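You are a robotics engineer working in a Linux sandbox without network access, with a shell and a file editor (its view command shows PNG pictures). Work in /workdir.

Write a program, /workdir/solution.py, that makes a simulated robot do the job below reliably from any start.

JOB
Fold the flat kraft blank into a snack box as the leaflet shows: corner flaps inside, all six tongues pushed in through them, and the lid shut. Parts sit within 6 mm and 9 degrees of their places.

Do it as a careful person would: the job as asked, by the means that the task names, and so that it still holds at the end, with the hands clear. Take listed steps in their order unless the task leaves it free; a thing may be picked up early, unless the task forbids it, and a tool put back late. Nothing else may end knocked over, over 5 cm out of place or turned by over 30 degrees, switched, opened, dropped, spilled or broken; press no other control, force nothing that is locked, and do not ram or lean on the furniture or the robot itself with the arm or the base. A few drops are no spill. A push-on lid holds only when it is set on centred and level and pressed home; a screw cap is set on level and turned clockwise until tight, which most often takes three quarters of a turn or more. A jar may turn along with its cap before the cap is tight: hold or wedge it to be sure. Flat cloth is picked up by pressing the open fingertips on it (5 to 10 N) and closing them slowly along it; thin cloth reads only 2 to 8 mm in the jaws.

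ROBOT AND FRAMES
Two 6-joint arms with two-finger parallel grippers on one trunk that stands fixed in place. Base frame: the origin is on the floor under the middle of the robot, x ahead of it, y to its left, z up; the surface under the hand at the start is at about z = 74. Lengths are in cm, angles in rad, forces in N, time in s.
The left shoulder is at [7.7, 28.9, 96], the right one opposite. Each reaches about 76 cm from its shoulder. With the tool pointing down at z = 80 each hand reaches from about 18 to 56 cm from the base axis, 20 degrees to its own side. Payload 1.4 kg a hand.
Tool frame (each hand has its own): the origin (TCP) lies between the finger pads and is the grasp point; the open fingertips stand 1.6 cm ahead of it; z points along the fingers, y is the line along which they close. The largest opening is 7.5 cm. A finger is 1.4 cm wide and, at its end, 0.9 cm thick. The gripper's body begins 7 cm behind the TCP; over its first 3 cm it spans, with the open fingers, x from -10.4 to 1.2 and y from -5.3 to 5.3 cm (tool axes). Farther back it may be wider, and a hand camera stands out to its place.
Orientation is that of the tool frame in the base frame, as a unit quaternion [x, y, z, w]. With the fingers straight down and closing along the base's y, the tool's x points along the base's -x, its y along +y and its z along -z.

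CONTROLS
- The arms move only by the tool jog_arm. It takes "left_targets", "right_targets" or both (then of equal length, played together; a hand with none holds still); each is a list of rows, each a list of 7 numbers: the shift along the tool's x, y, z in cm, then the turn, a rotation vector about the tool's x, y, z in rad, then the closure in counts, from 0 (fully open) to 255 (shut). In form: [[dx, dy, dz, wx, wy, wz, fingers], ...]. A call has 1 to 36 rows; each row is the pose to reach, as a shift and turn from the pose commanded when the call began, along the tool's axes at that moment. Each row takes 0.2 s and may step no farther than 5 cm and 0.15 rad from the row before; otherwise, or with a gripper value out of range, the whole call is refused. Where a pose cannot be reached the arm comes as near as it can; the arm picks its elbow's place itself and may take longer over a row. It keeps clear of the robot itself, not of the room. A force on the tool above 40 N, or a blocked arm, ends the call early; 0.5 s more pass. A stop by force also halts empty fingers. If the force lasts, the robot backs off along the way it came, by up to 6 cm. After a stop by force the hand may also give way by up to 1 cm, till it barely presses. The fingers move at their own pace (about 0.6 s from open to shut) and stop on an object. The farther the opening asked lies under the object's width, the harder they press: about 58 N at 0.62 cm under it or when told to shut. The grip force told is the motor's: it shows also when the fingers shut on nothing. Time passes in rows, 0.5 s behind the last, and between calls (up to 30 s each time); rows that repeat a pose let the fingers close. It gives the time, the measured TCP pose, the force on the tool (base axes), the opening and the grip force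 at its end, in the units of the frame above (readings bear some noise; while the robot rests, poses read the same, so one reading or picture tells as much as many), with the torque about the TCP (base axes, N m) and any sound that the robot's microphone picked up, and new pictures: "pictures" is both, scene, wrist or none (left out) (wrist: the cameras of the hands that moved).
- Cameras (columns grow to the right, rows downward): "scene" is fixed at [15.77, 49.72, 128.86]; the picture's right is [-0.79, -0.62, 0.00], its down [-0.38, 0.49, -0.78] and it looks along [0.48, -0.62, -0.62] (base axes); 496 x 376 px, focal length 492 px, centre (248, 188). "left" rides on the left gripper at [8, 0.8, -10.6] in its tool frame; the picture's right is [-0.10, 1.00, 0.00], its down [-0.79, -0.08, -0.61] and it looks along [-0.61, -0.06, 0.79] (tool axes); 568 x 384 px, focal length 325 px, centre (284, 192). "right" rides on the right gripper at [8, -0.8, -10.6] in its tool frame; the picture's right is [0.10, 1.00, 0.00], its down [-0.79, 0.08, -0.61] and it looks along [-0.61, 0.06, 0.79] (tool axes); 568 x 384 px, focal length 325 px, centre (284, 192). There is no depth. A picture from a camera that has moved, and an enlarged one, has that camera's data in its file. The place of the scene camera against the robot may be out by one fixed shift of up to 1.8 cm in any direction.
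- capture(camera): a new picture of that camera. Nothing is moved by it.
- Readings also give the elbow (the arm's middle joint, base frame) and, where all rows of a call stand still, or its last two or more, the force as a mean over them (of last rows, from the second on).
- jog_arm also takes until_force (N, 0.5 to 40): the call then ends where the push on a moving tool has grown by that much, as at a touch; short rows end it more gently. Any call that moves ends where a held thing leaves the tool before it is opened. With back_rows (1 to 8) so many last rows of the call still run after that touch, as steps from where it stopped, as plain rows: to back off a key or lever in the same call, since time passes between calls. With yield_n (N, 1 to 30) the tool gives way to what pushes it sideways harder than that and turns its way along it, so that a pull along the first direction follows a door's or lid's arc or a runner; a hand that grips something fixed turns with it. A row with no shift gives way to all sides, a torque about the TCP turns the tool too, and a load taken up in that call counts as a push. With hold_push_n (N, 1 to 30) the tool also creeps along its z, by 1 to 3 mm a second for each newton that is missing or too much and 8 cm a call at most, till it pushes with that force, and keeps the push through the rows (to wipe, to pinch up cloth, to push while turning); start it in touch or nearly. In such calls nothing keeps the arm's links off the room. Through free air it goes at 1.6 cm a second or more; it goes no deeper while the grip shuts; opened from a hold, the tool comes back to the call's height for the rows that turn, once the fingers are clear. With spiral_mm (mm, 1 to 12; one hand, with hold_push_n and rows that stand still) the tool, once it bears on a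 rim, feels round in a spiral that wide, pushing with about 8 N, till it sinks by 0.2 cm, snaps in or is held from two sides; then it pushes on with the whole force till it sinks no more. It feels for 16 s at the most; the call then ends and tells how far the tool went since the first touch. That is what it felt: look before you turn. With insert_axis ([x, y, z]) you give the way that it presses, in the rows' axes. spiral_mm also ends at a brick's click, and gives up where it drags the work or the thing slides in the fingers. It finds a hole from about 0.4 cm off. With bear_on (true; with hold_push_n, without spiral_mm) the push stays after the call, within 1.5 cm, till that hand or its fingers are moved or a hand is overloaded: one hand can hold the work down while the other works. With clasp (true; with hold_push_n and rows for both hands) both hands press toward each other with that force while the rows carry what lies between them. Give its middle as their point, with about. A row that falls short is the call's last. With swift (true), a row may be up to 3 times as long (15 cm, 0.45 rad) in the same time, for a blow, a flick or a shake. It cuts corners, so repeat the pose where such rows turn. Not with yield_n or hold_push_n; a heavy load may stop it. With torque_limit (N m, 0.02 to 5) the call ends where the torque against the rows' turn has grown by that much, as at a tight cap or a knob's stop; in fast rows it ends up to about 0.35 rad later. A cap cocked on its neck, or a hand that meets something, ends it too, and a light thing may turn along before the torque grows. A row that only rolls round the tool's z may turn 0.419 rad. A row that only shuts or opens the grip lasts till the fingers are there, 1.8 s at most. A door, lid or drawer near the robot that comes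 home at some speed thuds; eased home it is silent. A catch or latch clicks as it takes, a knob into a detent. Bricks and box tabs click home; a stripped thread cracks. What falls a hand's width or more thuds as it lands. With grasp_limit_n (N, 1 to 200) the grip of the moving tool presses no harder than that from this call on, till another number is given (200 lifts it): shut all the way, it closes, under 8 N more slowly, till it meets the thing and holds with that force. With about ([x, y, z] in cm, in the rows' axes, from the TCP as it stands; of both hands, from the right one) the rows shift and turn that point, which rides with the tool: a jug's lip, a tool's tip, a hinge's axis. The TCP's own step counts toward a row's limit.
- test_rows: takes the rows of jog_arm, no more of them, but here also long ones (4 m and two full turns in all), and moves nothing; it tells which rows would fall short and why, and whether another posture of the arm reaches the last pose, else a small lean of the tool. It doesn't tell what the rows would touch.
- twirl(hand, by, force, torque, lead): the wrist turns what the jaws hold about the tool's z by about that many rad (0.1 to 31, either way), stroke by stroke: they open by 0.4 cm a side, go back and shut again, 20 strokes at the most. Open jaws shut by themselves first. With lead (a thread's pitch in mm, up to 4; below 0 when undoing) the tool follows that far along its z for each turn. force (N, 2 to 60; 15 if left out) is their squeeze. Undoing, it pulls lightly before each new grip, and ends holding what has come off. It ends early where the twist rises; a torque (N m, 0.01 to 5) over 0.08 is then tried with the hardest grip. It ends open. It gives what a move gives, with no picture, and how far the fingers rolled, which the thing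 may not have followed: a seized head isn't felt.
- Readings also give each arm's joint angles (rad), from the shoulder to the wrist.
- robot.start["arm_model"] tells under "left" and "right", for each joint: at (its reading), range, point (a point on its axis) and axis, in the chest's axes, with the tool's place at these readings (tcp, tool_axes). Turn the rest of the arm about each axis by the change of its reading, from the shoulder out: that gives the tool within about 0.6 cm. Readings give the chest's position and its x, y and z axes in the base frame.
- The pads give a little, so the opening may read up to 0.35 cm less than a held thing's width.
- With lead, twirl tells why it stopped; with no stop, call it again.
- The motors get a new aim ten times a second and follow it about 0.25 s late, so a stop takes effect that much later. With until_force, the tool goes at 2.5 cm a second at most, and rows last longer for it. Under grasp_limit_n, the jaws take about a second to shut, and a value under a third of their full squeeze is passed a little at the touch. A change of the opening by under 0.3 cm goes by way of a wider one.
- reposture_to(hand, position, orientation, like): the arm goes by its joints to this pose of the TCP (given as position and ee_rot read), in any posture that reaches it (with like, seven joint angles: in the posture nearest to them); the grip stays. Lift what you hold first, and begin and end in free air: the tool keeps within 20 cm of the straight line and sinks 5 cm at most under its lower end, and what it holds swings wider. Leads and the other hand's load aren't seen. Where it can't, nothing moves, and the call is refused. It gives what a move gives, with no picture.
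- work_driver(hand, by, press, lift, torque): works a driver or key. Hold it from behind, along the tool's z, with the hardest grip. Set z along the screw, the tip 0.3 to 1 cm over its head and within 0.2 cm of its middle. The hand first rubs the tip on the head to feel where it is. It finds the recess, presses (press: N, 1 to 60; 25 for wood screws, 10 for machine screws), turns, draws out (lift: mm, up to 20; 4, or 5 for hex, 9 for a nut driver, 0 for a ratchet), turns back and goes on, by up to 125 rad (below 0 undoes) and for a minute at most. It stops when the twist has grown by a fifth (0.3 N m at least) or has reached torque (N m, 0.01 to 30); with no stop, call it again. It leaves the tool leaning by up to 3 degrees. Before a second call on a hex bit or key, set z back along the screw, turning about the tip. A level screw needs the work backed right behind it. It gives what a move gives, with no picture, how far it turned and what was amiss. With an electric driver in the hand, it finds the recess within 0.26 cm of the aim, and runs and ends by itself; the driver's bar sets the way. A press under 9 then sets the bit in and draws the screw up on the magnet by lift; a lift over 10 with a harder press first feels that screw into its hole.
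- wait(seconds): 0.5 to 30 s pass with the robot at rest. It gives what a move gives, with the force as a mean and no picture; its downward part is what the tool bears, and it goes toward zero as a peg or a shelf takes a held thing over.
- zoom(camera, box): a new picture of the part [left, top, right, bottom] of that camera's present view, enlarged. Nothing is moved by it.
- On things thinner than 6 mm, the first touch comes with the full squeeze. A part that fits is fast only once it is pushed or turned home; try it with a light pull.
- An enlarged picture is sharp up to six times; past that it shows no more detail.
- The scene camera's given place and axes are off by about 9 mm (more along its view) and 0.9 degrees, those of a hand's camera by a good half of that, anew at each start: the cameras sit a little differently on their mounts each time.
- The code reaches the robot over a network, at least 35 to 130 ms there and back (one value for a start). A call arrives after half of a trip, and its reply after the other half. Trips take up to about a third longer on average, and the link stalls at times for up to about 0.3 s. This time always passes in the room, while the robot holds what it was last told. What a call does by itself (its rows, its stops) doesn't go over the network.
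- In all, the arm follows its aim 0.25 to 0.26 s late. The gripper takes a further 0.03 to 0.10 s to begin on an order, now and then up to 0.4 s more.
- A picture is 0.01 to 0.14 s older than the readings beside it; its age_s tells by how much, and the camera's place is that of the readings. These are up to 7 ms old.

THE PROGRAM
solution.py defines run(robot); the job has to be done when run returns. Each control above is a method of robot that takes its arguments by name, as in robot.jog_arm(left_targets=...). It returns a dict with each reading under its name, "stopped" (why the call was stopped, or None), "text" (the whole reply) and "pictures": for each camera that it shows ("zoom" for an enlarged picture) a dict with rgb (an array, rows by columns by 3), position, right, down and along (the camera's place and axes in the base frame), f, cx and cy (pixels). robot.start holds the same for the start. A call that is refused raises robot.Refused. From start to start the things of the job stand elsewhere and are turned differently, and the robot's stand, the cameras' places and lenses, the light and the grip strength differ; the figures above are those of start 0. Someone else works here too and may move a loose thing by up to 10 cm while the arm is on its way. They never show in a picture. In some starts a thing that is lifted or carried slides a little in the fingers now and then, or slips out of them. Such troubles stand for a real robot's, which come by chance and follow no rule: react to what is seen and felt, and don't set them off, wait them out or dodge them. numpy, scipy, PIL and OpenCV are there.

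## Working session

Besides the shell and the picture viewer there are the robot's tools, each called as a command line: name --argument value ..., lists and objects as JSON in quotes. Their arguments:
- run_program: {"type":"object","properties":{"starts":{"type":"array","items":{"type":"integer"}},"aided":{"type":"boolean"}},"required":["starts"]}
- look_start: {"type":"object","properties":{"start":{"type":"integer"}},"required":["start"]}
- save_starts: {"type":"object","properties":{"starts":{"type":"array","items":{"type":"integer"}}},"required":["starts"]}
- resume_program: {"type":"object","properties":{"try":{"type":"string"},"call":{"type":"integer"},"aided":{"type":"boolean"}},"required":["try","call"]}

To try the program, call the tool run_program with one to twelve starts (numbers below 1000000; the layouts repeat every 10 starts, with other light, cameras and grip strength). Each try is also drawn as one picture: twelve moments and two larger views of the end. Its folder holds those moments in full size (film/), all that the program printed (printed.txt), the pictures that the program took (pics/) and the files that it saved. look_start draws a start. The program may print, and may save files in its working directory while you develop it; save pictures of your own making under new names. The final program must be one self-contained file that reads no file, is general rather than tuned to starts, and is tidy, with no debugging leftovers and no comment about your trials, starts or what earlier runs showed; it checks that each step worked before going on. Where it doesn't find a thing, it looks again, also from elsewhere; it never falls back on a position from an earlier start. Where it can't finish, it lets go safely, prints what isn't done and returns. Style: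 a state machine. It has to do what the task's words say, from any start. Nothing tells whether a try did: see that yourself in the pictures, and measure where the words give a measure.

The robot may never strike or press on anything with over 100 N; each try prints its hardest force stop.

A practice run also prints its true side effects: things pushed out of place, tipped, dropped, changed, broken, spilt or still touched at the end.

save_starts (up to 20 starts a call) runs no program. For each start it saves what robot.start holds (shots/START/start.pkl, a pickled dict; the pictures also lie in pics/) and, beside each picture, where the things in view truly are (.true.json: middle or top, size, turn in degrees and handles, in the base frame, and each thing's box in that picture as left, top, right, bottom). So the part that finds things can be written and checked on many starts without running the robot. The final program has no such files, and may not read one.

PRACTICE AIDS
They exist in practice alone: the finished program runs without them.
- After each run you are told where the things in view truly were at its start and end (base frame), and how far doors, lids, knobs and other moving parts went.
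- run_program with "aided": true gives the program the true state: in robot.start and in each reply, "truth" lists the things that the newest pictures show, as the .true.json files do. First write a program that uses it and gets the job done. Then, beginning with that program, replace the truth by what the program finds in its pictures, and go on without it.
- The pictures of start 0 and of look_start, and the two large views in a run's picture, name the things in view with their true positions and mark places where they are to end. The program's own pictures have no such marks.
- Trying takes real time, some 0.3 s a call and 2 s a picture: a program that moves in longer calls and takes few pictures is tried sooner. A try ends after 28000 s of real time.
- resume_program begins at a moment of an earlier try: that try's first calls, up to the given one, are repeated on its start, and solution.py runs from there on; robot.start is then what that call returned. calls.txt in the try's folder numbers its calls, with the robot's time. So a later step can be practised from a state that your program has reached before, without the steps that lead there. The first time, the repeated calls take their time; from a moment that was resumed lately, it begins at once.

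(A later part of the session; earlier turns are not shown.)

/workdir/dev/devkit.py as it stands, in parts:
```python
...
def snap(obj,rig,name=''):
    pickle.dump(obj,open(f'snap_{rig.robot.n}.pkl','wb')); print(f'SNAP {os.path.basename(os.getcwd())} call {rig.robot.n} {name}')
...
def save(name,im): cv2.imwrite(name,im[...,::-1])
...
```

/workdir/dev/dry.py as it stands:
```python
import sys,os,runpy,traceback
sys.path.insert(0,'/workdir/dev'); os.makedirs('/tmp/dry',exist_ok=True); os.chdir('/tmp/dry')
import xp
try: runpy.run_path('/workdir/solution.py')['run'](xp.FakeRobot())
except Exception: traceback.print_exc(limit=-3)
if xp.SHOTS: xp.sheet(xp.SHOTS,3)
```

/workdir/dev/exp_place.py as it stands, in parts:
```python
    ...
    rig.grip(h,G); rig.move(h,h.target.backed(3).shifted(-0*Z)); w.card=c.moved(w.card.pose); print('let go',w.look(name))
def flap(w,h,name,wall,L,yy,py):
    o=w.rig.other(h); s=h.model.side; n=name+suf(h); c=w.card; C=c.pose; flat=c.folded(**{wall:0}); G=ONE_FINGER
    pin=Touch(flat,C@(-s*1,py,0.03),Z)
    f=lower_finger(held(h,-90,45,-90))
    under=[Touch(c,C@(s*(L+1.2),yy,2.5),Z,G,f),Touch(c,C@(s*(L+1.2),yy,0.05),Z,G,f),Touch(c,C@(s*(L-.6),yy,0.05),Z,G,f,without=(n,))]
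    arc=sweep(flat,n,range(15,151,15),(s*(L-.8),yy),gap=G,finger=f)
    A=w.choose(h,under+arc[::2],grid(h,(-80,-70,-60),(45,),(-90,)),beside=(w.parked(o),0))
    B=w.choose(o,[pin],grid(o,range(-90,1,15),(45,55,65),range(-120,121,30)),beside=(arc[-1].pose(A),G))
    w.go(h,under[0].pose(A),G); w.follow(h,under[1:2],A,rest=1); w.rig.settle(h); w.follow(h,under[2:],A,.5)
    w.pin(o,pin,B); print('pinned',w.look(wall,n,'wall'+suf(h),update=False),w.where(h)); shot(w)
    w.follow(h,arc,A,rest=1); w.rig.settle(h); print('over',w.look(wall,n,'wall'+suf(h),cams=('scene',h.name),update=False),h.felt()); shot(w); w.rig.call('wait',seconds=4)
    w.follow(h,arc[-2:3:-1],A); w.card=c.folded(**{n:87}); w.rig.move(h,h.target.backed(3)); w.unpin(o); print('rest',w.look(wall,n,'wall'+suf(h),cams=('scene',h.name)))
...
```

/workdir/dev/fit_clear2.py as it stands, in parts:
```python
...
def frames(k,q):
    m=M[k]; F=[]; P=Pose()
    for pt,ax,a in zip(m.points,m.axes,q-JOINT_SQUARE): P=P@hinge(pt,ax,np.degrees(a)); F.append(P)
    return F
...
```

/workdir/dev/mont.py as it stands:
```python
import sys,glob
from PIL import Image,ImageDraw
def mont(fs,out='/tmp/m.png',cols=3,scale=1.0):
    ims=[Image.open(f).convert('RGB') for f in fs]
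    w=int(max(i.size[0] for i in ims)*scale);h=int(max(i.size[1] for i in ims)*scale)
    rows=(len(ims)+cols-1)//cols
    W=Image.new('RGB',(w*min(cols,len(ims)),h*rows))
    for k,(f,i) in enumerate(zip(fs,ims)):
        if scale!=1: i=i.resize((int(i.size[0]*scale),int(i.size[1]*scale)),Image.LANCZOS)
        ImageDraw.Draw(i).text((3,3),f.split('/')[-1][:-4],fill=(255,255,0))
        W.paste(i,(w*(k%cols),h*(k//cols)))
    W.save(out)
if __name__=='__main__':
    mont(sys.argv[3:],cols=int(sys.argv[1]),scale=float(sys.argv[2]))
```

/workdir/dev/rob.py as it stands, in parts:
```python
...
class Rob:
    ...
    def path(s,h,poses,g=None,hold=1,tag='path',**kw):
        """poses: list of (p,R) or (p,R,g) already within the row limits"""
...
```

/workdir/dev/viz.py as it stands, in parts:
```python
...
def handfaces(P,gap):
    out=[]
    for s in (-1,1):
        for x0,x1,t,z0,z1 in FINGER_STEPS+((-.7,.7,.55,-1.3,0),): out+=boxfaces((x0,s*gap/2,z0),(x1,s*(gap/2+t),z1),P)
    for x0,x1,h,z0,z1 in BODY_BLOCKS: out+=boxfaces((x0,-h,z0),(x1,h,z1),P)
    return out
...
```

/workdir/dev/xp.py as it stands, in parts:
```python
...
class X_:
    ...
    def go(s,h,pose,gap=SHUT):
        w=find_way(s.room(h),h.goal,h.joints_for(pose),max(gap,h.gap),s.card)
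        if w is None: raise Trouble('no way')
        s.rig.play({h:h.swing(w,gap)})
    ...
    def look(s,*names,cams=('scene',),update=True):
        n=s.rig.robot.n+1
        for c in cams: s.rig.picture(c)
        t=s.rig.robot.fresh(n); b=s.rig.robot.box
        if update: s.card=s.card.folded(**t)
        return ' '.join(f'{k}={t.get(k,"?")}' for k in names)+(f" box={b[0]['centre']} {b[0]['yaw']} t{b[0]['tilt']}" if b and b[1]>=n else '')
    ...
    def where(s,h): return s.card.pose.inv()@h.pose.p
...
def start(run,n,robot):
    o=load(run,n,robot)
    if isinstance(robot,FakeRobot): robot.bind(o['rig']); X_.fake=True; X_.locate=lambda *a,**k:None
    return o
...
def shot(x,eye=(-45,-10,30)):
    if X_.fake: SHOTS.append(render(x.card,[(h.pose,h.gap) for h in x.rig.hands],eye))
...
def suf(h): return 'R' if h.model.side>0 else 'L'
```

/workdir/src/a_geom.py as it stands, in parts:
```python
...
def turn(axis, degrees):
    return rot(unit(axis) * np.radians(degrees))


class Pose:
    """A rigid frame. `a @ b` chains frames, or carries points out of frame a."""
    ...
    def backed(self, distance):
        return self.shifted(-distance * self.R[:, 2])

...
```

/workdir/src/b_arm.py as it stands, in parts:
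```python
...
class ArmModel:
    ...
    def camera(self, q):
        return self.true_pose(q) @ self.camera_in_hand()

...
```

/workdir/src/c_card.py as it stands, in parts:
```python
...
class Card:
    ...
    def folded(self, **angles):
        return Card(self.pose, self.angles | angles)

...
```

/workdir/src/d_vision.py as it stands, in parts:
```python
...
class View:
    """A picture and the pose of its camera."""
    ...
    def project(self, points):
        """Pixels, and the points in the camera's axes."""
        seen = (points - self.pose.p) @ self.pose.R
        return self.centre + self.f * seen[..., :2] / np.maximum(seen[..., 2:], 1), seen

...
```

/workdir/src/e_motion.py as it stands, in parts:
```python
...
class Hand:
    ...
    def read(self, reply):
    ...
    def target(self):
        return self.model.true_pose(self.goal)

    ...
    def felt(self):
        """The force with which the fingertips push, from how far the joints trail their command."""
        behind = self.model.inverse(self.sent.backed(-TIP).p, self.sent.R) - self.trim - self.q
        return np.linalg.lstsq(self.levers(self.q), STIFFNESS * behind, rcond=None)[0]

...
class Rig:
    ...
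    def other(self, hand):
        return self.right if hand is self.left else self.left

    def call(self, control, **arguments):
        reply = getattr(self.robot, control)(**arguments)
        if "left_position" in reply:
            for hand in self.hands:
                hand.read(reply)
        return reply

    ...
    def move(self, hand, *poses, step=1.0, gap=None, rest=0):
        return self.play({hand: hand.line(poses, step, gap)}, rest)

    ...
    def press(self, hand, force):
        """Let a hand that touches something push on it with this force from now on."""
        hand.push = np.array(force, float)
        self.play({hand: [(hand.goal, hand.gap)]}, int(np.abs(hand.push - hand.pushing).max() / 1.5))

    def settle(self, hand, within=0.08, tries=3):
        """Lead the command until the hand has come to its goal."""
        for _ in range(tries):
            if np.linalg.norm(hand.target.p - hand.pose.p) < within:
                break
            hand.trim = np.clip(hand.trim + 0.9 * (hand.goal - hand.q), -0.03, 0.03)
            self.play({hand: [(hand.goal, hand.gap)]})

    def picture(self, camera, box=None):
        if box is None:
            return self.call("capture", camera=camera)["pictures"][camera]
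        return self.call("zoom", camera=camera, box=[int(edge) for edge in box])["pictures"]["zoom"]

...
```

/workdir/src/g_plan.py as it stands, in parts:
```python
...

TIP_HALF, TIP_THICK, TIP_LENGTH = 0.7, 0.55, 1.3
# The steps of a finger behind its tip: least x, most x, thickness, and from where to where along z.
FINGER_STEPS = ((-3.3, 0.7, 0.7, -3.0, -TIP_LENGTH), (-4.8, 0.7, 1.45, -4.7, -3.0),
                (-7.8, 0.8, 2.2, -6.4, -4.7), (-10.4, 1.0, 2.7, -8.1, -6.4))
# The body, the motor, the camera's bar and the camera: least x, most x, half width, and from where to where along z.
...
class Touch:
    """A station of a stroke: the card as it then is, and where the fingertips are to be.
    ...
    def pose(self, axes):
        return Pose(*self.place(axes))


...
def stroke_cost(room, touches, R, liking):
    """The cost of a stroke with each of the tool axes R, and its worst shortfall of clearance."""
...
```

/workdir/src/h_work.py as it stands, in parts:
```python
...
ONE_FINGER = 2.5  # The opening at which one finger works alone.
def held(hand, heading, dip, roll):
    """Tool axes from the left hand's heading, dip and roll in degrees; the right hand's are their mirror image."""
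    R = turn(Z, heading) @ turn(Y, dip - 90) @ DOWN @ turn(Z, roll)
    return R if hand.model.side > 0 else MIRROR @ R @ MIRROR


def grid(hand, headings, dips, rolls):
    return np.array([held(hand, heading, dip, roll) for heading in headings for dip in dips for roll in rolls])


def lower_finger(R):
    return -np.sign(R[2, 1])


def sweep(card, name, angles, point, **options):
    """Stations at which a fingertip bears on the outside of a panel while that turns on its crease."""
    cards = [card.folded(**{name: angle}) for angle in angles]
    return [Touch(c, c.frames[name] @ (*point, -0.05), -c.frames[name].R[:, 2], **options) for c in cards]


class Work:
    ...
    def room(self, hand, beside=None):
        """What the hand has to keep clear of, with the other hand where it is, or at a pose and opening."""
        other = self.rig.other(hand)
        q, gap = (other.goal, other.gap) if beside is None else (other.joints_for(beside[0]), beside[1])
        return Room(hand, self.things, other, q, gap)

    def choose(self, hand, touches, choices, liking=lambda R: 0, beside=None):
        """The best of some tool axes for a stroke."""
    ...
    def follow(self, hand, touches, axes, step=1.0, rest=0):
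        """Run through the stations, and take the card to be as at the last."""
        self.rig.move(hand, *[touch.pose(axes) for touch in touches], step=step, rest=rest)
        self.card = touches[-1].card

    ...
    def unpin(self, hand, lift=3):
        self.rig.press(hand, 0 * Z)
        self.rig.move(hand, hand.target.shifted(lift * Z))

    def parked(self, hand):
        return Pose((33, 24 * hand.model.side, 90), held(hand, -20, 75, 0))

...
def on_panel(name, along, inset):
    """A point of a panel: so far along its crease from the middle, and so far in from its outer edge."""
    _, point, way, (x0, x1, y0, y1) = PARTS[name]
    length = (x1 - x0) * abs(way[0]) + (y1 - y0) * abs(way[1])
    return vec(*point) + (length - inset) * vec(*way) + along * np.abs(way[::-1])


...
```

```bash
cd /workdir; cp solution.py dev/exp_side.py; cat > solution.py <<'E'
import sys
sys.path.insert(0,'/workdir/dev')
from xp import *
I3=np.eye(3); G=ONE_FINGER
def zoom(w,h,name,f):
    v=View(dict(rgb=np.zeros((384,568,3),'u1'),f=325,cx=284,cy=192),h.model.camera(h.q))
    u=v.project((h.pose@(0,f*(G/2+.3),0))[None])[0][0]
    p=w.rig.picture(h.name,(u[0]-70,u[1]-47,u[0]+70,u[1]+47))
    if p: save(name,p['rgb'])
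def run(robot):
    o=start('030_start7',201,robot); rig=o['rig']; w=o['w']; L,R=rig.hands; h=R; s=-1
    c=w.card; C=c.pose; print(c.angles['front'])
    pin=Touch(c,C@(1,-4.3,.03),Z); B=held(L,-15,55,-30); w.pin(L,pin,B,8)
    for el in (35,45,55):
        A=held(h,-85,el,-90); f=lower_finger(A)
        T=lambda d,z:Touch(c,C@(s*(12.27+d),-11.1,z),Z,G,f).pose(A)
        w.go(h,T(1.2,2.5),G); rig.move(h,T(1.2,.6),rest=1); rig.settle(h)
        for z in (.4,.2,0,-.2):
            rig.move(h,T(1.2,z),rest=1); print(el,z,(w.where(h)-C.inv()@T(1.2,0).p),h.felt())
        zoom(w,h,f'z{el}_0.png',f)
        rig.move(h,T(1.2,.35),rest=1)
        for k,(d,z) in enumerate(((0,.35),(-.4,.35),(-.7,.7),(-1,1.3))):
            rig.move(h,T(d,z),step=.5,rest=1); print('  ',d,z,(w.where(h)-C.inv()@T(0,0).p),w.look('front','frontflapL',update=False))
            if k in (1,3): zoom(w,h,f'z{el}_{k}.png',f)
        rig.move(h,T(1.2,1.5))
E
python3 dev/dry.py | tail -3
```

```text
   -0.4 0.35 [ 0.5  -0.17  0.41] front=? frontflapL=?
   -0.7 0.7 [ 0.78 -0.08  1.02] front=? frontflapL=?
   -1 1.3 [ 1.08 -0.08  1.63] front=? frontflapL=?
```

resume_program --try "030_start7" --call 201 --aided true

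```text
start 7: the program ran to its end; ended at 358 s after 65 calls; force stops 0; side effects: kraft is still touched; picture: runs/031_start7/film.png
truly, at the start (base frame, cm): kraft snack box middle [44.6, -4.2, 74.0], turned -1.0 degrees; kraft snack box left back tongue middle [33.1, 0.0, 75.0], turned to -0.0 degrees (shut 65.0, open 0.0); kraft snack box left lid skirt middle [36.1, 13.9, 74.3], turned to 12.0 degrees (shut 90.0, open 0.0); kraft snack box left back corner flap middle [36.3, 4.5, 74.0], turned to 0.0 degrees (shut 90.0, open 0.0); kraft snack box left lid tongue middle [35.9, 17.7, 74.4], turned to -0.0 degrees (shut 36.0, open 0.0); kraft snack box left front corner flap middle [34.7, -12.6, 74.7], turned to -0.0 degrees (shut 90.0, open 0.0); kraft snack box left front tongue middle [32.9, -7.8, 75.0], turned to -0.0 degrees (shut 65.0, open 0.0); kraft snack box left lid corner flap middle [36.1, 21.2, 74.3], turned to -0.0 degrees (shut 90.0, open 0.0); kraft snack box left wall middle [34.7, -4.0, 74.7], turned to 11.9 degrees (shut 90.0, open 0.0); kraft snack box front wall middle [44.3, -13.0, 74.7], turned to 11.8 degrees (shut 90.0, open 0.0); kraft snack box lid middle [45.0, 13.7, 74.0], turned to -0.0 degrees (shut 90.0, open 0.0); kraft snack box back wall middle [44.8, 4.7, 74.0], turned to -0.0 degrees (shut 90.0, open 0.0); large gold collar middle [43.5, -30.0, 75.7], turned -90.0 degrees; kraft snack box lid lip middle [45.2, 21.0, 74.4], turned to 12.0 degrees (shut 90.0, open 0.0); kraft snack box right front corner flap middle [54.0, -13.1, 74.7], turned to -0.0 degrees (shut 90.0, open 0.0); kraft snack box right back corner flap middle [53.2, 4.0, 74.0], turned to 0.0 degrees (shut 90.0, open 0.0)
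truly, at the end (base frame, cm): kraft snack box middle [42.3, 1.1, 74.0], turned 95.0 degrees; kraft snack box left front corner flap middle [51.6, -7.8, 74.7], turned to 0.4 degrees (shut 90.0, open 0.0); kraft snack box front wall middle [51.0, 1.9, 74.7], turned to 12.6 degrees (shut 90.0, open 0.0); kraft snack box left front tongue middle [47.1, -9.7, 76.0], turned to -0.0 degrees (shut 65.0, open 0.0); kraft snack box right front corner flap middle [49.7, 8.5, 77.5], turned to 89.5 degrees (shut 90.0, open 0.0); kraft snack box right wall middle [41.5, 11.0, 74.7], turned to 11.7 degrees (shut 90.0, open 0.0); kraft snack box right front tongue middle [45.3, 13.0, 75.0], turned to -0.0 degrees (shut 65.0, open 0.0); kraft snack box left wall middle [43.1, -8.5, 75.3], turned to 24.5 degrees (shut 90.0, open 0.0); kraft snack box back wall middle [33.4, 0.4, 74.0], turned to -0.0 degrees (shut 90.0, open 0.0); kraft snack box right back tongue middle [37.5, 12.4, 75.0], turned to -0.0 degrees (shut 65.0, open 0.0); kraft snack box right back corner flap middle [33.1, 8.9, 74.1], turned to 0.1 degrees (shut 90.0, open 0.0); kraft snack box left back tongue middle [39.3, -10.4, 76.0], turned to -0.0 degrees (shut 65.0, open 0.0); kraft snack box left back corner flap middle [34.5, -7.9, 74.1], turned to 0.5 degrees (shut 90.0, open 0.0); kraft snack box lid middle [24.5, -0.3, 73.0], turned to -10.1 degrees (shut 90.0, open 0.0); large gold collar middle [43.5, -30.0, 75.7], turned -90.0 degrees; small gold collar middle [61.0, -32.5, 75.5], turned -90.0 degrees
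truly, parts that move: kraft snack box left back tongue turns from 65 (shut) to 0 (open) degrees: -0 at the start, -0 to -0 on the way, -0 at the end; kraft snack box left lid skirt turns from 90 (shut) to 0 (open) degrees: 12 at the start, 12 to 12 on the way, 12 at the end; kraft snack box left back corner flap turns from 90 (shut) to 0 (open) degrees: 0 at the start, 0 to 0.6 on the way, 0.5 at the end; kraft snack box left lid tongue turns from 36 (shut) to 0 (open) degrees: -0 at the start, -0 to -0 on the way, -0 at the end; kraft snack box left front corner flap turns from 90 (shut) to 0 (open) degrees: -0 at the start, -0.2 to 6.5 on the way, 0.4 at the end; kraft snack box left front tongue turns from 65 (shut) to 0 (open) degrees: -0 at the start, -0 to -0 on the way, -0 at the end; kraft snack box left lid corner flap turns from 90 (shut) to 0 (open) degrees: -0 at the start, -0 to -0 on the way, -0 at the end; kraft snack box left wall turns from 90 (shut) to 0 (open) degrees: 11.9 at the start, 11.9 to 24.7 on the way, 24.5 at the end
6.7248441572861335
35 0.4 [-0.01 -0.23  0.52] [-1.59 -0.61  0.62]
35 0.2 [-0.03 -0.24  0.42] [-1.33 -0.41  0.19]
35 0 [-0.03 -0.28  0.37] [-0.48 -0.   -0.68]
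35 -0.2 [-0.02 -0.28  0.34] [ 0.09  0.23 -1.43]
   0 0.35 [-0.31 -0.06  0.4 ] front=7.2 frontflapL=-0.2 box=[42.3, 1.2, 74.0] 94.0 t0
   -0.4 0.35 [-0.26 -0.1   0.41] front=7.1 frontflapL=-0.2 box=[42.3, 1.2, 74.0] 94.0 t0
   -0.7 0.7 [-0.2  -0.1   0.39] front=7.0 frontflapL=-0.2 box=[42.3, 1.2, 74.0] 94.0 t0
   -1 1.3 [-0.04 -0.12  0.6 ] front=6.6 frontflapL=-0.2 box=[42.3, 1.2, 74.0] 94.0 t0
45 0.4 [-0.01 -0.09  0.52] [ 0.03 -0.02 -0.39]
45 0.2 [-0.04 -0.15  0.38] [-0.81 -0.26 -0.09]
45 0 [-0.03 -0.15  0.29] [-0.79 -0.25 -0.39]
45 -0.2 [-0.02 -0.15  0.28] [-0.39 -0.07 -1.11]
   0 0.35 [-0.33 -0.02  0.34] front=7.4 frontflapL=-0.2 box=[42.3, 1.2, 74.0] 94.0 t0
   -0.4 0.35 [-0.26 -0.03  0.32] front=7.4 frontflapL=-0.2 box=[42.3, 1.2, 74.0] 94.0 t0
   -0.7 0.7 [-0.23 -0.04  0.32] front=7.5 frontflapL=-0.2 box=[42.3, 1.2, 74.0] 94.0 t0
   -1 1.3 [-0.2   0.03  0.57] front=9.1 frontflapL=0.9 box=[42.3, 1.2, 74.0] 94.0 t0
55 0.4 [-0.06  0.11  0.25] [ 2.29  1.22 -0.97]
55 0.2 [-0.05  0.11  0.22] [ 2.17  1.17 -1.33]
55 0 [-0.04  0.11  0.21] [ 2.38  1.26 -1.95]
55 -0.2 [-0.04  0.12  0.2 ] [ 2.66  1.42 -2.61]
   0 0.35 [-0.11 -0.09  0.35] front=9.2 frontflapL=1.9 box=[42.3, 1.2, 74.0] 95.0 t0
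   -0.4 0.35 [-0.06 -0.18  0.34] front=9.2 frontflapL=1.6 box=[42.3, 1.1, 74.0] 95.0 t0
   -0.7 0.7 [-0.03 -0.18  0.39] front=9.2 frontflapL=1.6 box=[42.3, 1.1, 74.0] 95.0 t0
   -1 1.3 [ 0.1  -0.14  0.7 ] front=9.0 frontflapL=6.5 box=[42.3, 1.1, 74.0] 95.0 t0
```

```bash
cd /workdir/runs/031_start7; python3 ../../dev/mont.py 3 0.75 z35_0.png z35_1.png z35_3.png z45_0.png z45_1.png z45_3.png z55_0.png z55_1.png z55_3.png
```

```text
(no output)
```

View /tmp/m.png

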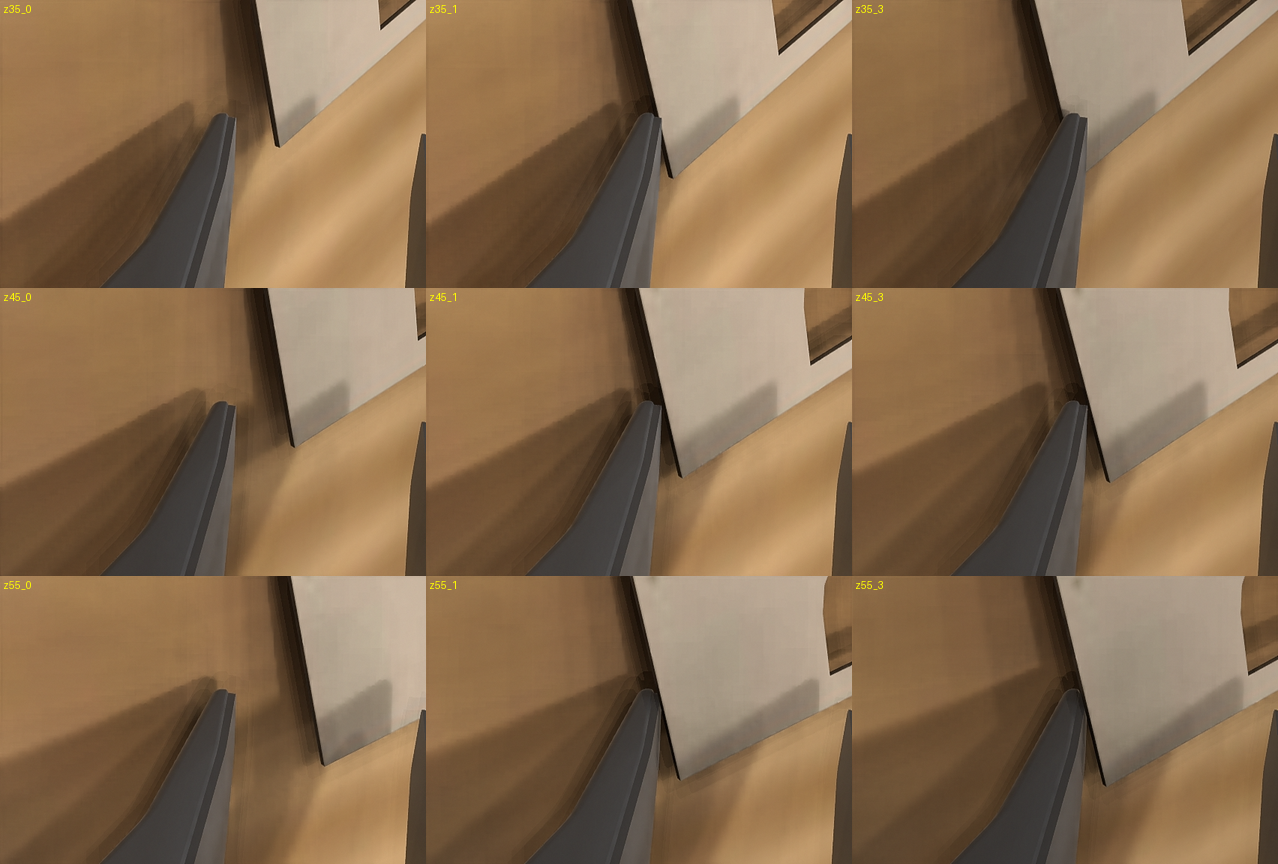

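```bash
cd /workdir; python3 - <<'E'
s=open('src/g_plan.py').read()
s=s.replace("0.7, 0.55, 1.3","0.7, 0.9, 1.3").replace("(-3.3, 0.7, 0.7, -3.0","(-3.3, 0.7, 1.05, -3.0").replace("(-4.8, 0.7, 1.45,","(-4.8, 0.7, 1.7,").replace("(-7.8, 0.8, 2.2,","(-7.8, 0.8, 2.4,").replace("(-10.4, 1.0, 2.7,","(-10.4, 1.0, 2.8,")
open('src/g_plan.py','w').write(s)
s=open('dev/viz.py').read()
s=s.replace("(-.7,.7,.55,-1.3,0)","(-.7,.7,.9,-1.3,0)")
open('dev/viz.py','w').write(s)
E
cat > solution.py <<'E'
import sys
sys.path.insert(0,'/workdir/dev')
from xp import *
I3=np.eye(3); G=ONE_FINGER
def zoom(w,h,name,pt):
    v=View(dict(rgb=np.zeros((384,568,3),'u1'),f=325,cx=284,cy=192),h.model.camera(h.q))
    u=v.project((h.pose@pt)[None])[0][0]
    p=w.rig.picture(h.name,(u[0]-70,u[1]-47,u[0]+70,u[1]+47))
    if p: save(name,p['rgb'])
def run(robot):
    o=start('030_start7',201,robot); rig=o['rig']; w=o['w']; L,R=rig.hands; h=R; s=-1
    c=w.card.folded(front=0); C=c.pose
    pin=Touch(c,C@(2,-8.5,.03),Z); B=held(L,-30,55,-30); w.pin(L,pin,B,10)
    for i,(gap,lean) in enumerate(((0,-3),(0,1),(6,2.5))):
        A=C.R@turn(Z,-90)@turn(X,lean)@held(h,0,60,0)
        side=np.sign(A[:,1]@(C.R[:,0]*-s))   # tool y that points inward
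        face=side*.9 if gap==0 else -side*gap/2
        def T(phi,out=0,z=0):
            r=5.5+out; p=C@(s*(6.77+r*np.cos(np.radians(phi))),-9.5,r*np.sin(np.radians(phi))+z)
            return Pose(p-A[:,1]*face+Z*.7*abs(A[2,0]),A)
        w.go(h,T(0,.8,2.5),gap); rig.move(h,T(0,.8,0),rest=1); rig.settle(h); rig.press(h,-1.2*Z); print(gap,lean,'down',w.where(h)-C.inv()@T(0).p)
        rig.move(h,T(0,-1.6),step=.5,rest=1); print('  push',w.where(h)-C.inv()@T(0).p,h.felt(),w.look('frontflapL',update=False)); zoom(w,h,f'z{i}_0.png',(0,face,0)); shot(w)
        h.push=0*Z
        for k,phis in enumerate(((3,6,10),(15,20,25,30))):
            rig.move(h,*[T(p,-1.3) for p in phis],step=.4,rest=1); print('  ',phis[-1],w.where(h)-C.inv()@T(phis[-1]).p,w.look('frontflapL',update=False)); zoom(w,h,f'z{i}_{k+1}.png',(0,face,0))
        rig.move(h,T(25,2),T(10,2))
E
python3 dev/dry.py | tail -3
```

```text
  push [ 1.37  0.65 -0.8 ] [-0.9  -0.76  1.24] frontflapL=?
   10 [ 1.33 -0.09  0.09] frontflapL=?
   30 [ 1.25 -0.08 -0.3 ] frontflapL=?
```

resume_program --try "030_start7" --call 201 --aided true

```text
start 7: the program ran to its end; ended at 350 s after 51 calls; force stops 0; side effects: kraft front is still touched; picture: runs/032_start7/film.png
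truly, at the start (base frame, cm): kraft snack box middle [44.6, -4.2, 74.0], turned -1.0 degrees; kraft snack box left back tongue middle [33.1, 0.0, 75.0], turned to -0.0 degrees (shut 65.0, open 0.0); kraft snack box left lid skirt middle [36.1, 13.9, 74.3], turned to 12.0 degrees (shut 90.0, open 0.0); kraft snack box left back corner flap middle [36.3, 4.5, 74.0], turned to 0.0 degrees (shut 90.0, open 0.0); kraft snack box left lid tongue middle [35.9, 17.7, 74.4], turned to -0.0 degrees (shut 36.0, open 0.0); kraft snack box left front corner flap middle [34.7, -12.6, 74.7], turned to -0.0 degrees (shut 90.0, open 0.0); kraft snack box left front tongue middle [32.9, -7.8, 75.0], turned to -0.0 degrees (shut 65.0, open 0.0); kraft snack box left lid corner flap middle [36.1, 21.2, 74.3], turned to -0.0 degrees (shut 90.0, open 0.0); kraft snack box left wall middle [34.7, -4.0, 74.7], turned to 11.9 degrees (shut 90.0, open 0.0); kraft snack box front wall middle [44.3, -13.0, 74.7], turned to 11.8 degrees (shut 90.0, open 0.0); kraft snack box lid middle [45.0, 13.7, 74.0], turned to -0.0 degrees (shut 90.0, open 0.0); kraft snack box back wall middle [44.8, 4.7, 74.0], turned to -0.0 degrees (shut 90.0, open 0.0); large gold collar middle [43.5, -30.0, 75.7], turned -90.0 degrees; kraft snack box lid lip middle [45.2, 21.0, 74.4], turned to 12.0 degrees (shut 90.0, open 0.0); kraft snack box right front corner flap middle [54.0, -13.1, 74.7], turned to -0.0 degrees (shut 90.0, open 0.0); kraft snack box right back corner flap middle [53.2, 4.0, 74.0], turned to 0.0 degrees (shut 90.0, open 0.0)
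truly, at the end (base frame, cm): kraft snack box middle [42.1, 1.2, 74.1], turned 94.0 degrees; kraft snack box left front corner flap middle [51.5, -7.7, 74.5], turned to 9.3 degrees (shut 90.0, open 0.0); kraft snack box front wall middle [50.9, 1.9, 74.0], turned to 0.8 degrees (shut 90.0, open 0.0); kraft snack box right front corner flap middle [50.2, 8.6, 76.9], turned to 89.5 degrees (shut 90.0, open 0.0); kraft snack box left front tongue middle [46.9, -9.7, 76.0], turned to -0.0 degrees (shut 65.0, open 0.0); kraft snack box left wall middle [42.9, -8.4, 75.4], turned to 24.5 degrees (shut 90.0, open 0.0); kraft snack box right front tongue middle [45.1, 13.0, 75.0], turned to -0.0 degrees (shut 65.0, open 0.0); kraft snack box right wall middle [41.3, 11.0, 74.7], turned to 11.7 degrees (shut 90.0, open 0.0); kraft snack box left back tongue middle [39.1, -10.3, 76.2], turned to -0.0 degrees (shut 65.0, open 0.0); kraft snack box right back tongue middle [37.3, 12.4, 75.1], turned to -0.0 degrees (shut 65.0, open 0.0); kraft snack box back wall middle [33.2, 0.5, 74.1], turned to -2.2 degrees (shut 90.0, open 0.0); kraft snack box right back corner flap middle [33.0, 9.0, 74.1], turned to 0.1 degrees (shut 90.0, open 0.0); kraft snack box left back corner flap middle [34.3, -7.9, 74.1], turned to 0.5 degrees (shut 90.0, open 0.0); large gold collar middle [43.5, -30.0, 75.7], turned -90.0 degrees; small gold collar middle [61.0, -32.5, 75.5], turned -90.0 degrees; kraft snack box lid middle [24.3, -0.2, 72.9], turned to -9.8 degrees (shut 90.0, open 0.0)
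truly, parts that move: kraft snack box left back tongue turns from 65 (shut) to 0 (open) degrees: -0 at the start, -0 to -0 on the way, -0 at the end; kraft snack box left lid skirt turns from 90 (shut) to 0 (open) degrees: 12 at the start, 12 to 12 on the way, 12 at the end; kraft snack box left back corner flap turns from 90 (shut) to 0 (open) degrees: 0 at the start, 0 to 0.6 on the way, 0.5 at the end; kraft snack box left lid tongue turns from 36 (shut) to 0 (open) degrees: -0 at the start, -0 to -0 on the way, -0 at the end; kraft snack box left front corner flap turns from 90 (shut) to 0 (open) degrees: -0 at the start, -0 to 28.8 on the way, 9.3 at the end; kraft snack box left front tongue turns from 65 (shut) to 0 (open) degrees: -0 at the start, -0 to -0 on the way, -0 at the end; kraft snack box left lid corner flap turns from 90 (shut) to 0 (open) degrees: -0 at the start, -0 to -0 on the way, -0 at the end; kraft snack box left wall turns from 90 (shut) to 0 (open) degrees: 11.9 at the start, 11.9 to 24.6 on the way, 24.5 at the end
0 -3 down [-0.79 -0.   -0.14]
  push [ 0.3   0.25 -0.13] [ 1.69  2.48 -2.77] frontflapL=0.5 box=[42.1, 1.2, 74.1] 94.0 t1
   10 [ 0.23  0.21 -0.57] frontflapL=5.0 box=[42.1, 1.2, 74.1] 94.0 t1
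   30 [-0.09  0.2  -1.01] frontflapL=19.5 box=[42.1, 1.2, 74.1] 94.0 t1
0 1 down [-0.8   0.   -0.06]
  push [ 0.34  0.22 -0.05] [ 1.54  2.55 -3.07] frontflapL=4.8 box=[42.1, 1.2, 74.1] 94.0 t1
   10 [ 0.27  0.17 -0.53] frontflapL=9.8 box=[42.1, 1.2, 74.1] 94.0 t1
   30 [ 0.    0.13 -0.82] frontflapL=25.7 box=[42.1, 1.2, 74.1] 94.0 t1
6 2.5 down [-0.72 -0.04 -0.09]
  push [ 0.22  0.13 -0.16] [ 0.25  2.45 -2.07] frontflapL=7.9 box=[42.1, 1.2, 74.1] 94.0 t1
   10 [ 0.17  0.12 -0.61] frontflapL=12.3 box=[42.1, 1.2, 74.1] 94.0 t1
   30 [ 0.09  0.06 -0.87] frontflapL=28.8 box=[42.1, 1.2, 74.1] 94.0 t1
```

```bash
cd /workdir/runs/032_start7; python3 ../../dev/mont.py 3 0.6 z0_0.png z0_1.png z0_2.png z2_0.png z2_1.png z2_2.png
```

```text
(no output)
```

View /tmp/m.png

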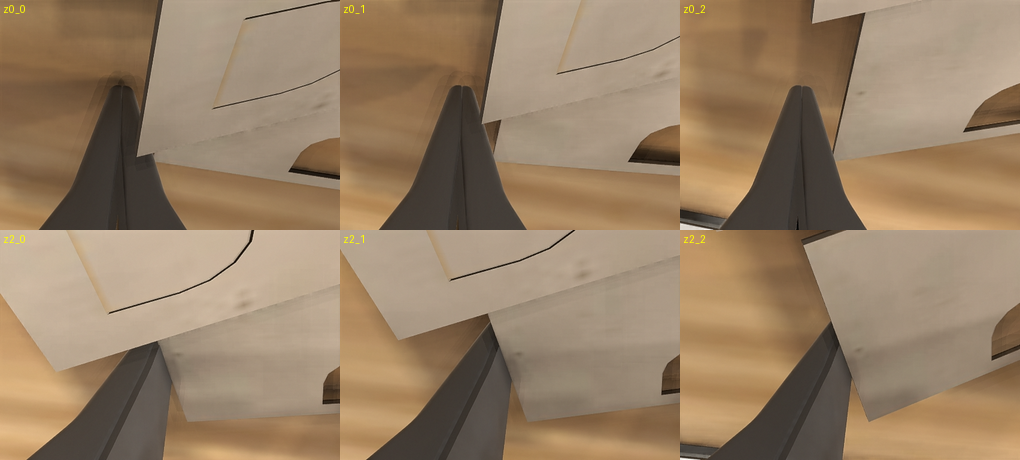

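```bash
cd /workdir; cat >> src/h_work.py <<'E'


def leaning(hand, yaw, dip, lean):
    """Tool axes that point ahead at this dip, lean outward by so much, and are turned by yaw, all in degrees."""
    return turn(Z, yaw) @ turn(X, -hand.model.side * lean) @ held(hand, 0, dip, 0)


def flap_stroke(hand, card, name, along, dip, lean, last=150):
    """Stations at which the side of the shut fingers bears on a flat flap's edge, lifts it and lays it over."""
    frame, out = card.frames[name], card.frames[name].R @ (*PARTS[name][2], 0)
    yaw = np.degrees(np.arctan2(-out[0] * hand.model.side, out[1] * hand.model.side))

    def on_edge(angle, inset, height=0.0):
        folded = card.folded(**{name: angle})
        point = folded.frames[name] @ (*on_panel(name, along, 0), 0) + (TIP_THICK - inset) * out + height * Z
        return Touch(folded, point, Z, ride=leaning(hand, yaw, dip, -2), without=(name,))

    beside = [on_edge(0, -0.9, 2.5), on_edge(0, -0.9), on_edge(0, 1.5)]
    lift = [on_edge(angle, 1.5) for angle in (4, 8, 14, 22)]
    over = [sweep(card, name, [angle], on_panel(name, along, 0.8), without=(name,) * (angle < 60),
                  ride=leaning(hand, yaw, dip, np.interp(angle, (25, 80), (0, lean))))[0]
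            for angle in np.linspace(36, last, 11)]
    return beside, lift, over
E
python3 - <<'E'
s=open('/workdir/dev/exp_side.py').read()
a=s.index('def flap'); b=s.index('def relook')
s=s[:a]+'''from h_work import flap_stroke,leaning
def flap(w,h,name,wall,along,py):
    rig=w.rig; o=rig.other(h); s=h.model.side; n=name+suf(h); c=w.card; flat=c.folded(**{wall:0})
    best=None; room=w.room(h,(w.parked(o),0))
    for dip in (50,60,70,80):
        for lean in (30,45):
            st=flap_stroke(h,flat,n,along,dip,lean); cost,worst=stroke_cost(room,st[0]+st[2][::2],I3[None],lambda R:0); cost=cost[0]-.01*lean-.005*dip
            if best is None or cost<best[0]: best=cost,worst,dip,lean,st
    print('flap',best[:4]); beside,lift,over=best[4]
    pin=Touch(flat,flat.frames[wall]@(-s*1.5,py,0.03),Z)
    B=w.choose(o,[pin],grid(o,range(-90,1,15),(45,55,65),range(-120,121,30)),beside=(over[-1].pose(I3),0))
    w.pin(o,pin,B); w.go(h,beside[0].pose(I3)); w.follow(h,beside[1:2],I3,rest=1); rig.press(h,-1*Z); w.follow(h,beside[2:],I3,.5,1); shot(w); h.push=0*Z
    w.follow(h,lift,I3,.4); print('lifted',w.look(wall,n,update=False),h.felt())
    w.follow(h,over[:4],I3,.7); print('mid',w.look(wall,n,update=False),h.felt()); shot(w)
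    w.follow(h,over[4:],I3,1,1); rig.settle(h); print('over',w.look(wall,n,'wall'+suf(h),cams=('scene',h.name),update=False),h.felt()); shot(w); rig.call('wait',seconds=4)
    w.follow(h,over[-2:2:-1],I3); w.card=c.folded(**{n:88}); rig.move(h,h.target.backed(3)); w.unpin(o); print('rest',w.look(wall,n,'wall'+suf(h),cams=('scene',h.name)))
'''+s[b:]
s=s.replace("start('029_start7',168,robot)","start('030_start7',201,robot)").replace("relook(w); flap(w,R,'frontflap','front',12.27,-11.0,-10.3,-8.5); relook(w); snap(o,rig)","flap(w,R,'frontflap','front',-1,-8.5); relook(w); snap(o,rig); assert w.card.angles['frontflapL']>70")
open('/workdir/solution.py','w').write(s)
E
python3 dev/dry.py
```

```text
Traceback (most recent call last):
  File "/workdir/solution.py", line 28, in run
    flap(w,R,'frontflap','front',-1,-8.5); relook(w); snap(o,rig); assert w.card.angles['frontflapL']>70
    ~~~~^^^^^^^^^^^^^^^^^^^^^^^^^^^^^^^^^
  File "/workdir/solution.py", line 12, in flap
    st=flap_stroke(h,flat,n,along,dip,lean); cost,worst=stroke_cost(room,st[0]+st[2][::2],I3[None],lambda R:0); cost=cost[0]-.01*lean-.005*dip
  File "/workdir/src/h_work.py", line 129, in flap_stroke
    over = [sweep(card, name, [angle], on_panel(name, along, 0.8), without=(name,) * (angle < 60),
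                                                                           ~~~~~~~~^~~~~~~~~~~~~~
TypeError: can't multiply sequence by non-int of type 'numpy.bool'
```

View /tmp/v.png

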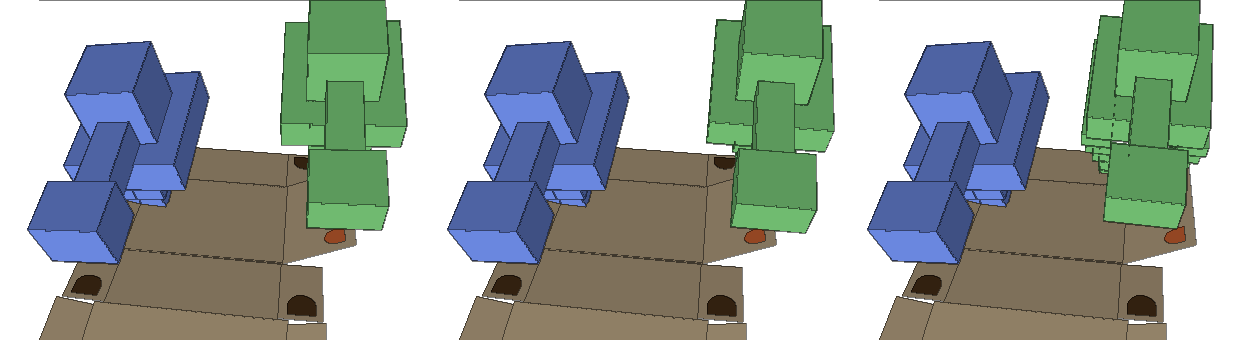

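```bash
cd /workdir; sed -i 's/without=(name,) \* (angle < 60),/without=(name,),/' src/h_work.py; python3 dev/dry.py
```

```text
flap (np.float64(-1.1174571055855669), array([-0.89]), 80, 45)
   choose left (-15, 65, -30) -0.2 -0.6
lifted front=? frontflapL=? [ 0.13 -0.23 -0.94]
mid front=? frontflapL=? [ 0.87  0.78 -1.03]
over front=? frontflapL=? wallL=? [-0.11 -0.11  0.12]
rest front=? frontflapL=? wallL=?
SNAP dry call 226 
   choose right (0, 50, 0) -0.3 -2.4
   choose left (-45, 45, 90) -0.1 -0.4
raised front=? frontflapL=? frontflapR=? wallR=? wallL=? [ 1.31  0.43 -1.47]
free front=? frontflapL=? frontflapR=? wallR=? wallL=? [ 1.31  0.43 -1.47]
side65 front=? frontflapR=? wallR=?
side90 front=? frontflapR=? wallR=? fronttongueR=? [0.04 0.02 0.06] [ 1.32  0.44 -1.53]
SNAP dry call 249 
```

resume_program --try "030_start7" --call 201 --aided true

```text
start 7: the program ran to its end; ended at 388 s after 50 calls; force stops 0; side effects: kraft right front ear is still touched; kraft left front ear is still touched; kraft lip is still touched; picture: runs/033_start7/film.png
truly, at the start (base frame, cm): kraft snack box middle [44.6, -4.2, 74.0], turned -1.0 degrees; kraft snack box left back tongue middle [33.1, 0.0, 75.0], turned to -0.0 degrees (shut 65.0, open 0.0); kraft snack box left lid skirt middle [36.1, 13.9, 74.3], turned to 12.0 degrees (shut 90.0, open 0.0); kraft snack box left back corner flap middle [36.3, 4.5, 74.0], turned to 0.0 degrees (shut 90.0, open 0.0); kraft snack box left lid tongue middle [35.9, 17.7, 74.4], turned to -0.0 degrees (shut 36.0, open 0.0); kraft snack box left front corner flap middle [34.7, -12.6, 74.7], turned to -0.0 degrees (shut 90.0, open 0.0); kraft snack box left front tongue middle [32.9, -7.8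, 75.0], turned to -0.0 degrees (shut 65.0, open 0.0); kraft snack box left lid corner flap middle [36.1, 21.2, 74.3], turned to -0.0 degrees (shut 90.0, open 0.0); kraft snack box left wall middle [34.7, -4.0, 74.7], turned to 11.9 degrees (shut 90.0, open 0.0); kraft snack box front wall middle [44.3, -13.0, 74.7], turned to 11.8 degrees (shut 90.0, open 0.0); kraft snack box lid middle [45.0, 13.7, 74.0], turned to -0.0 degrees (shut 90.0, open 0.0); kraft snack box back wall middle [44.8, 4.7, 74.0], turned to -0.0 degrees (shut 90.0, open 0.0); large gold collar middle [43.5, -30.0, 75.7], turned -90.0 degrees; kraft snack box lid lip middle [45.2, 21.0, 74.4], turned to 12.0 degrees (shut 90.0, open 0.0); kraft snack box right front corner flap middle [54.0, -13.1, 74.7], turned to -0.0 degrees (shut 90.0, open 0.0); kraft snack box right back corner flap middle [53.2, 4.0, 74.0], turned to 0.0 degrees (shut 90.0, open 0.0)
truly, at the end (base frame, cm): kraft snack box middle [34.5, 0.8, 74.1], turned 89.0 degrees; kraft snack box left front corner flap middle [42.6, -6.1, 77.3], turned to 91.3 degrees (shut 90.0, open 0.0); kraft snack box right front corner flap middle [42.8, 7.8, 77.3], turned to 82.0 degrees (shut 90.0, open 0.0); kraft snack box left front tongue middle [38.1, -10.5, 75.9], turned to -0.0 degrees (shut 65.0, open 0.0); kraft snack box right front tongue middle [38.6, 12.3, 75.0], turned to -0.0 degrees (shut 65.0, open 0.0); kraft snack box front wall middle [43.3, 0.6, 74.5], turned to 7.9 degrees (shut 90.0, open 0.0); kraft snack box left wall middle [34.3, -8.9, 75.2], turned to 23.4 degrees (shut 90.0, open 0.0); kraft snack box right wall middle [34.6, 10.6, 74.7], turned to 12.0 degrees (shut 90.0, open 0.0); kraft snack box right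 back tongue middle [30.8, 12.4, 75.1], turned to -0.0 degrees (shut 65.0, open 0.0); kraft snack box left back tongue middle [30.3, -10.4, 75.9], turned to -0.0 degrees (shut 65.0, open 0.0); kraft snack box right back corner flap middle [26.1, 9.4, 73.8], turned to 1.2 degrees (shut 90.0, open 0.0); kraft snack box left back corner flap middle [25.8, -7.5, 73.8], turned to 0.4 degrees (shut 90.0, open 0.0); kraft snack box back wall middle [25.6, 1.0, 73.7], turned to -5.7 degrees (shut 90.0, open 0.0); large gold collar middle [43.5, -30.0, 75.7], turned -90.0 degrees; kraft snack box right lid skirt middle [17.0, 10.1, 71.7], turned to 12.0 degrees (shut 90.0, open 0.0); kraft tape roll middle [54.5, 34.5, 75.8], turned -90.0 degrees
truly, parts that move: kraft snack box left back tongue turns from 65 (shut) to 0 (open) degrees: -0 at the start, -0 to -0 on the way, -0 at the end; kraft snack box left lid skirt turns from 90 (shut) to 0 (open) degrees: 12 at the start, 12 to 12 on the way, 12 at the end; kraft snack box left back corner flap turns from 90 (shut) to 0 (open) degrees: 0 at the start, 0 to 0.6 on the way, 0.4 at the end; kraft snack box left lid tongue turns from 36 (shut) to 0 (open) degrees: -0 at the start, -0 to -0 on the way, -0 at the end; kraft snack box left front corner flap turns from 90 (shut) to 0 (open) degrees: -0 at the start, -0 to 149.4 on the way, 91.3 at the end; kraft snack box left front tongue turns from 65 (shut) to 0 (open) degrees: -0 at the start, -0 to -0 on the way, -0 at the end; kraft snack box left lid corner flap turns from 90 (shut) to 0 (open) degrees: -0 at the start, -0 to -0 on the way, -0 at the end; kraft snack box left wall turns from 90 (shut) to 0 (open) degrees: 11.9 at the start, 11.9 to 24.6 on the way, 23.4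 at the end
flap (np.float64(-1.1174571055855669), array([-0.89]), 80, 45)
   choose left (-15, 65, -30) -0.2 -0.6
lifted front=0.8 frontflapL=18.3 box=[42.2, 1.2, 74.1] 94.0 t1 [-1.13  1.51  1.4 ]
mid front=0.8 frontflapL=69.3 box=[42.2, 1.2, 74.1] 94.0 t1 [-0.87 -0.53  0.88]
over front=0.8 frontflapL=149.2 wallL=24.5 box=[42.2, 1.2, 74.1] 94.0 t1 [ 0.36  0.3  -0.47]
rest front=7.7 frontflapL=86.6 wallL=24.5 box=[42.3, 1.2, 74.1] 94.0 t1
  locate [41.54  1.82 74.04] [ 0.    0.03 94.79] (857, 864) {'wallL': 25.0, 'frontflapL': 86.8, 'frontflapR': 89.6}
SNAP 033_start7 call 227 
   choose right (0, 50, 0) -0.3 -2.4
   choose left (-45, 45, 90) -0.1 -0.4
raised front=15.5 frontflapL=84.1 frontflapR=88.4 wallR=13.4 wallL=23.5 box=[40.5, 0.2, 74.8] 79.0 t6 [-6.23  4.44 -2.3 ]
free front=6.7 frontflapL=91.2 frontflapR=88.2 wallR=12.0 wallL=23.4 box=[34.5, 0.8, 74.1] 89.0 t0 [ 0.47  1.25 -3.81]
side65 front=6.7 frontflapR=66.3 wallR=12.0 box=[34.5, 0.8, 74.1] 89.0 t0
side90 front=7.9 frontflapR=82.0 wallR=12.0 fronttongueR=-0.0 box=[34.5, 0.8, 74.1] 89.0 t0 [-0.19  0.22 -0.28] [-2.35  0.17 -3.57]
  locate [41.44  1.92 74.04] [ 0.    0.03 93.74] (218, 452) {'front': 89.5, 'wallL': 28.9, 'frontflapL': 91.6, 'wallR': 91.1, 'frontflapR': 89.3}
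SNAP 033_start7 call 251
```

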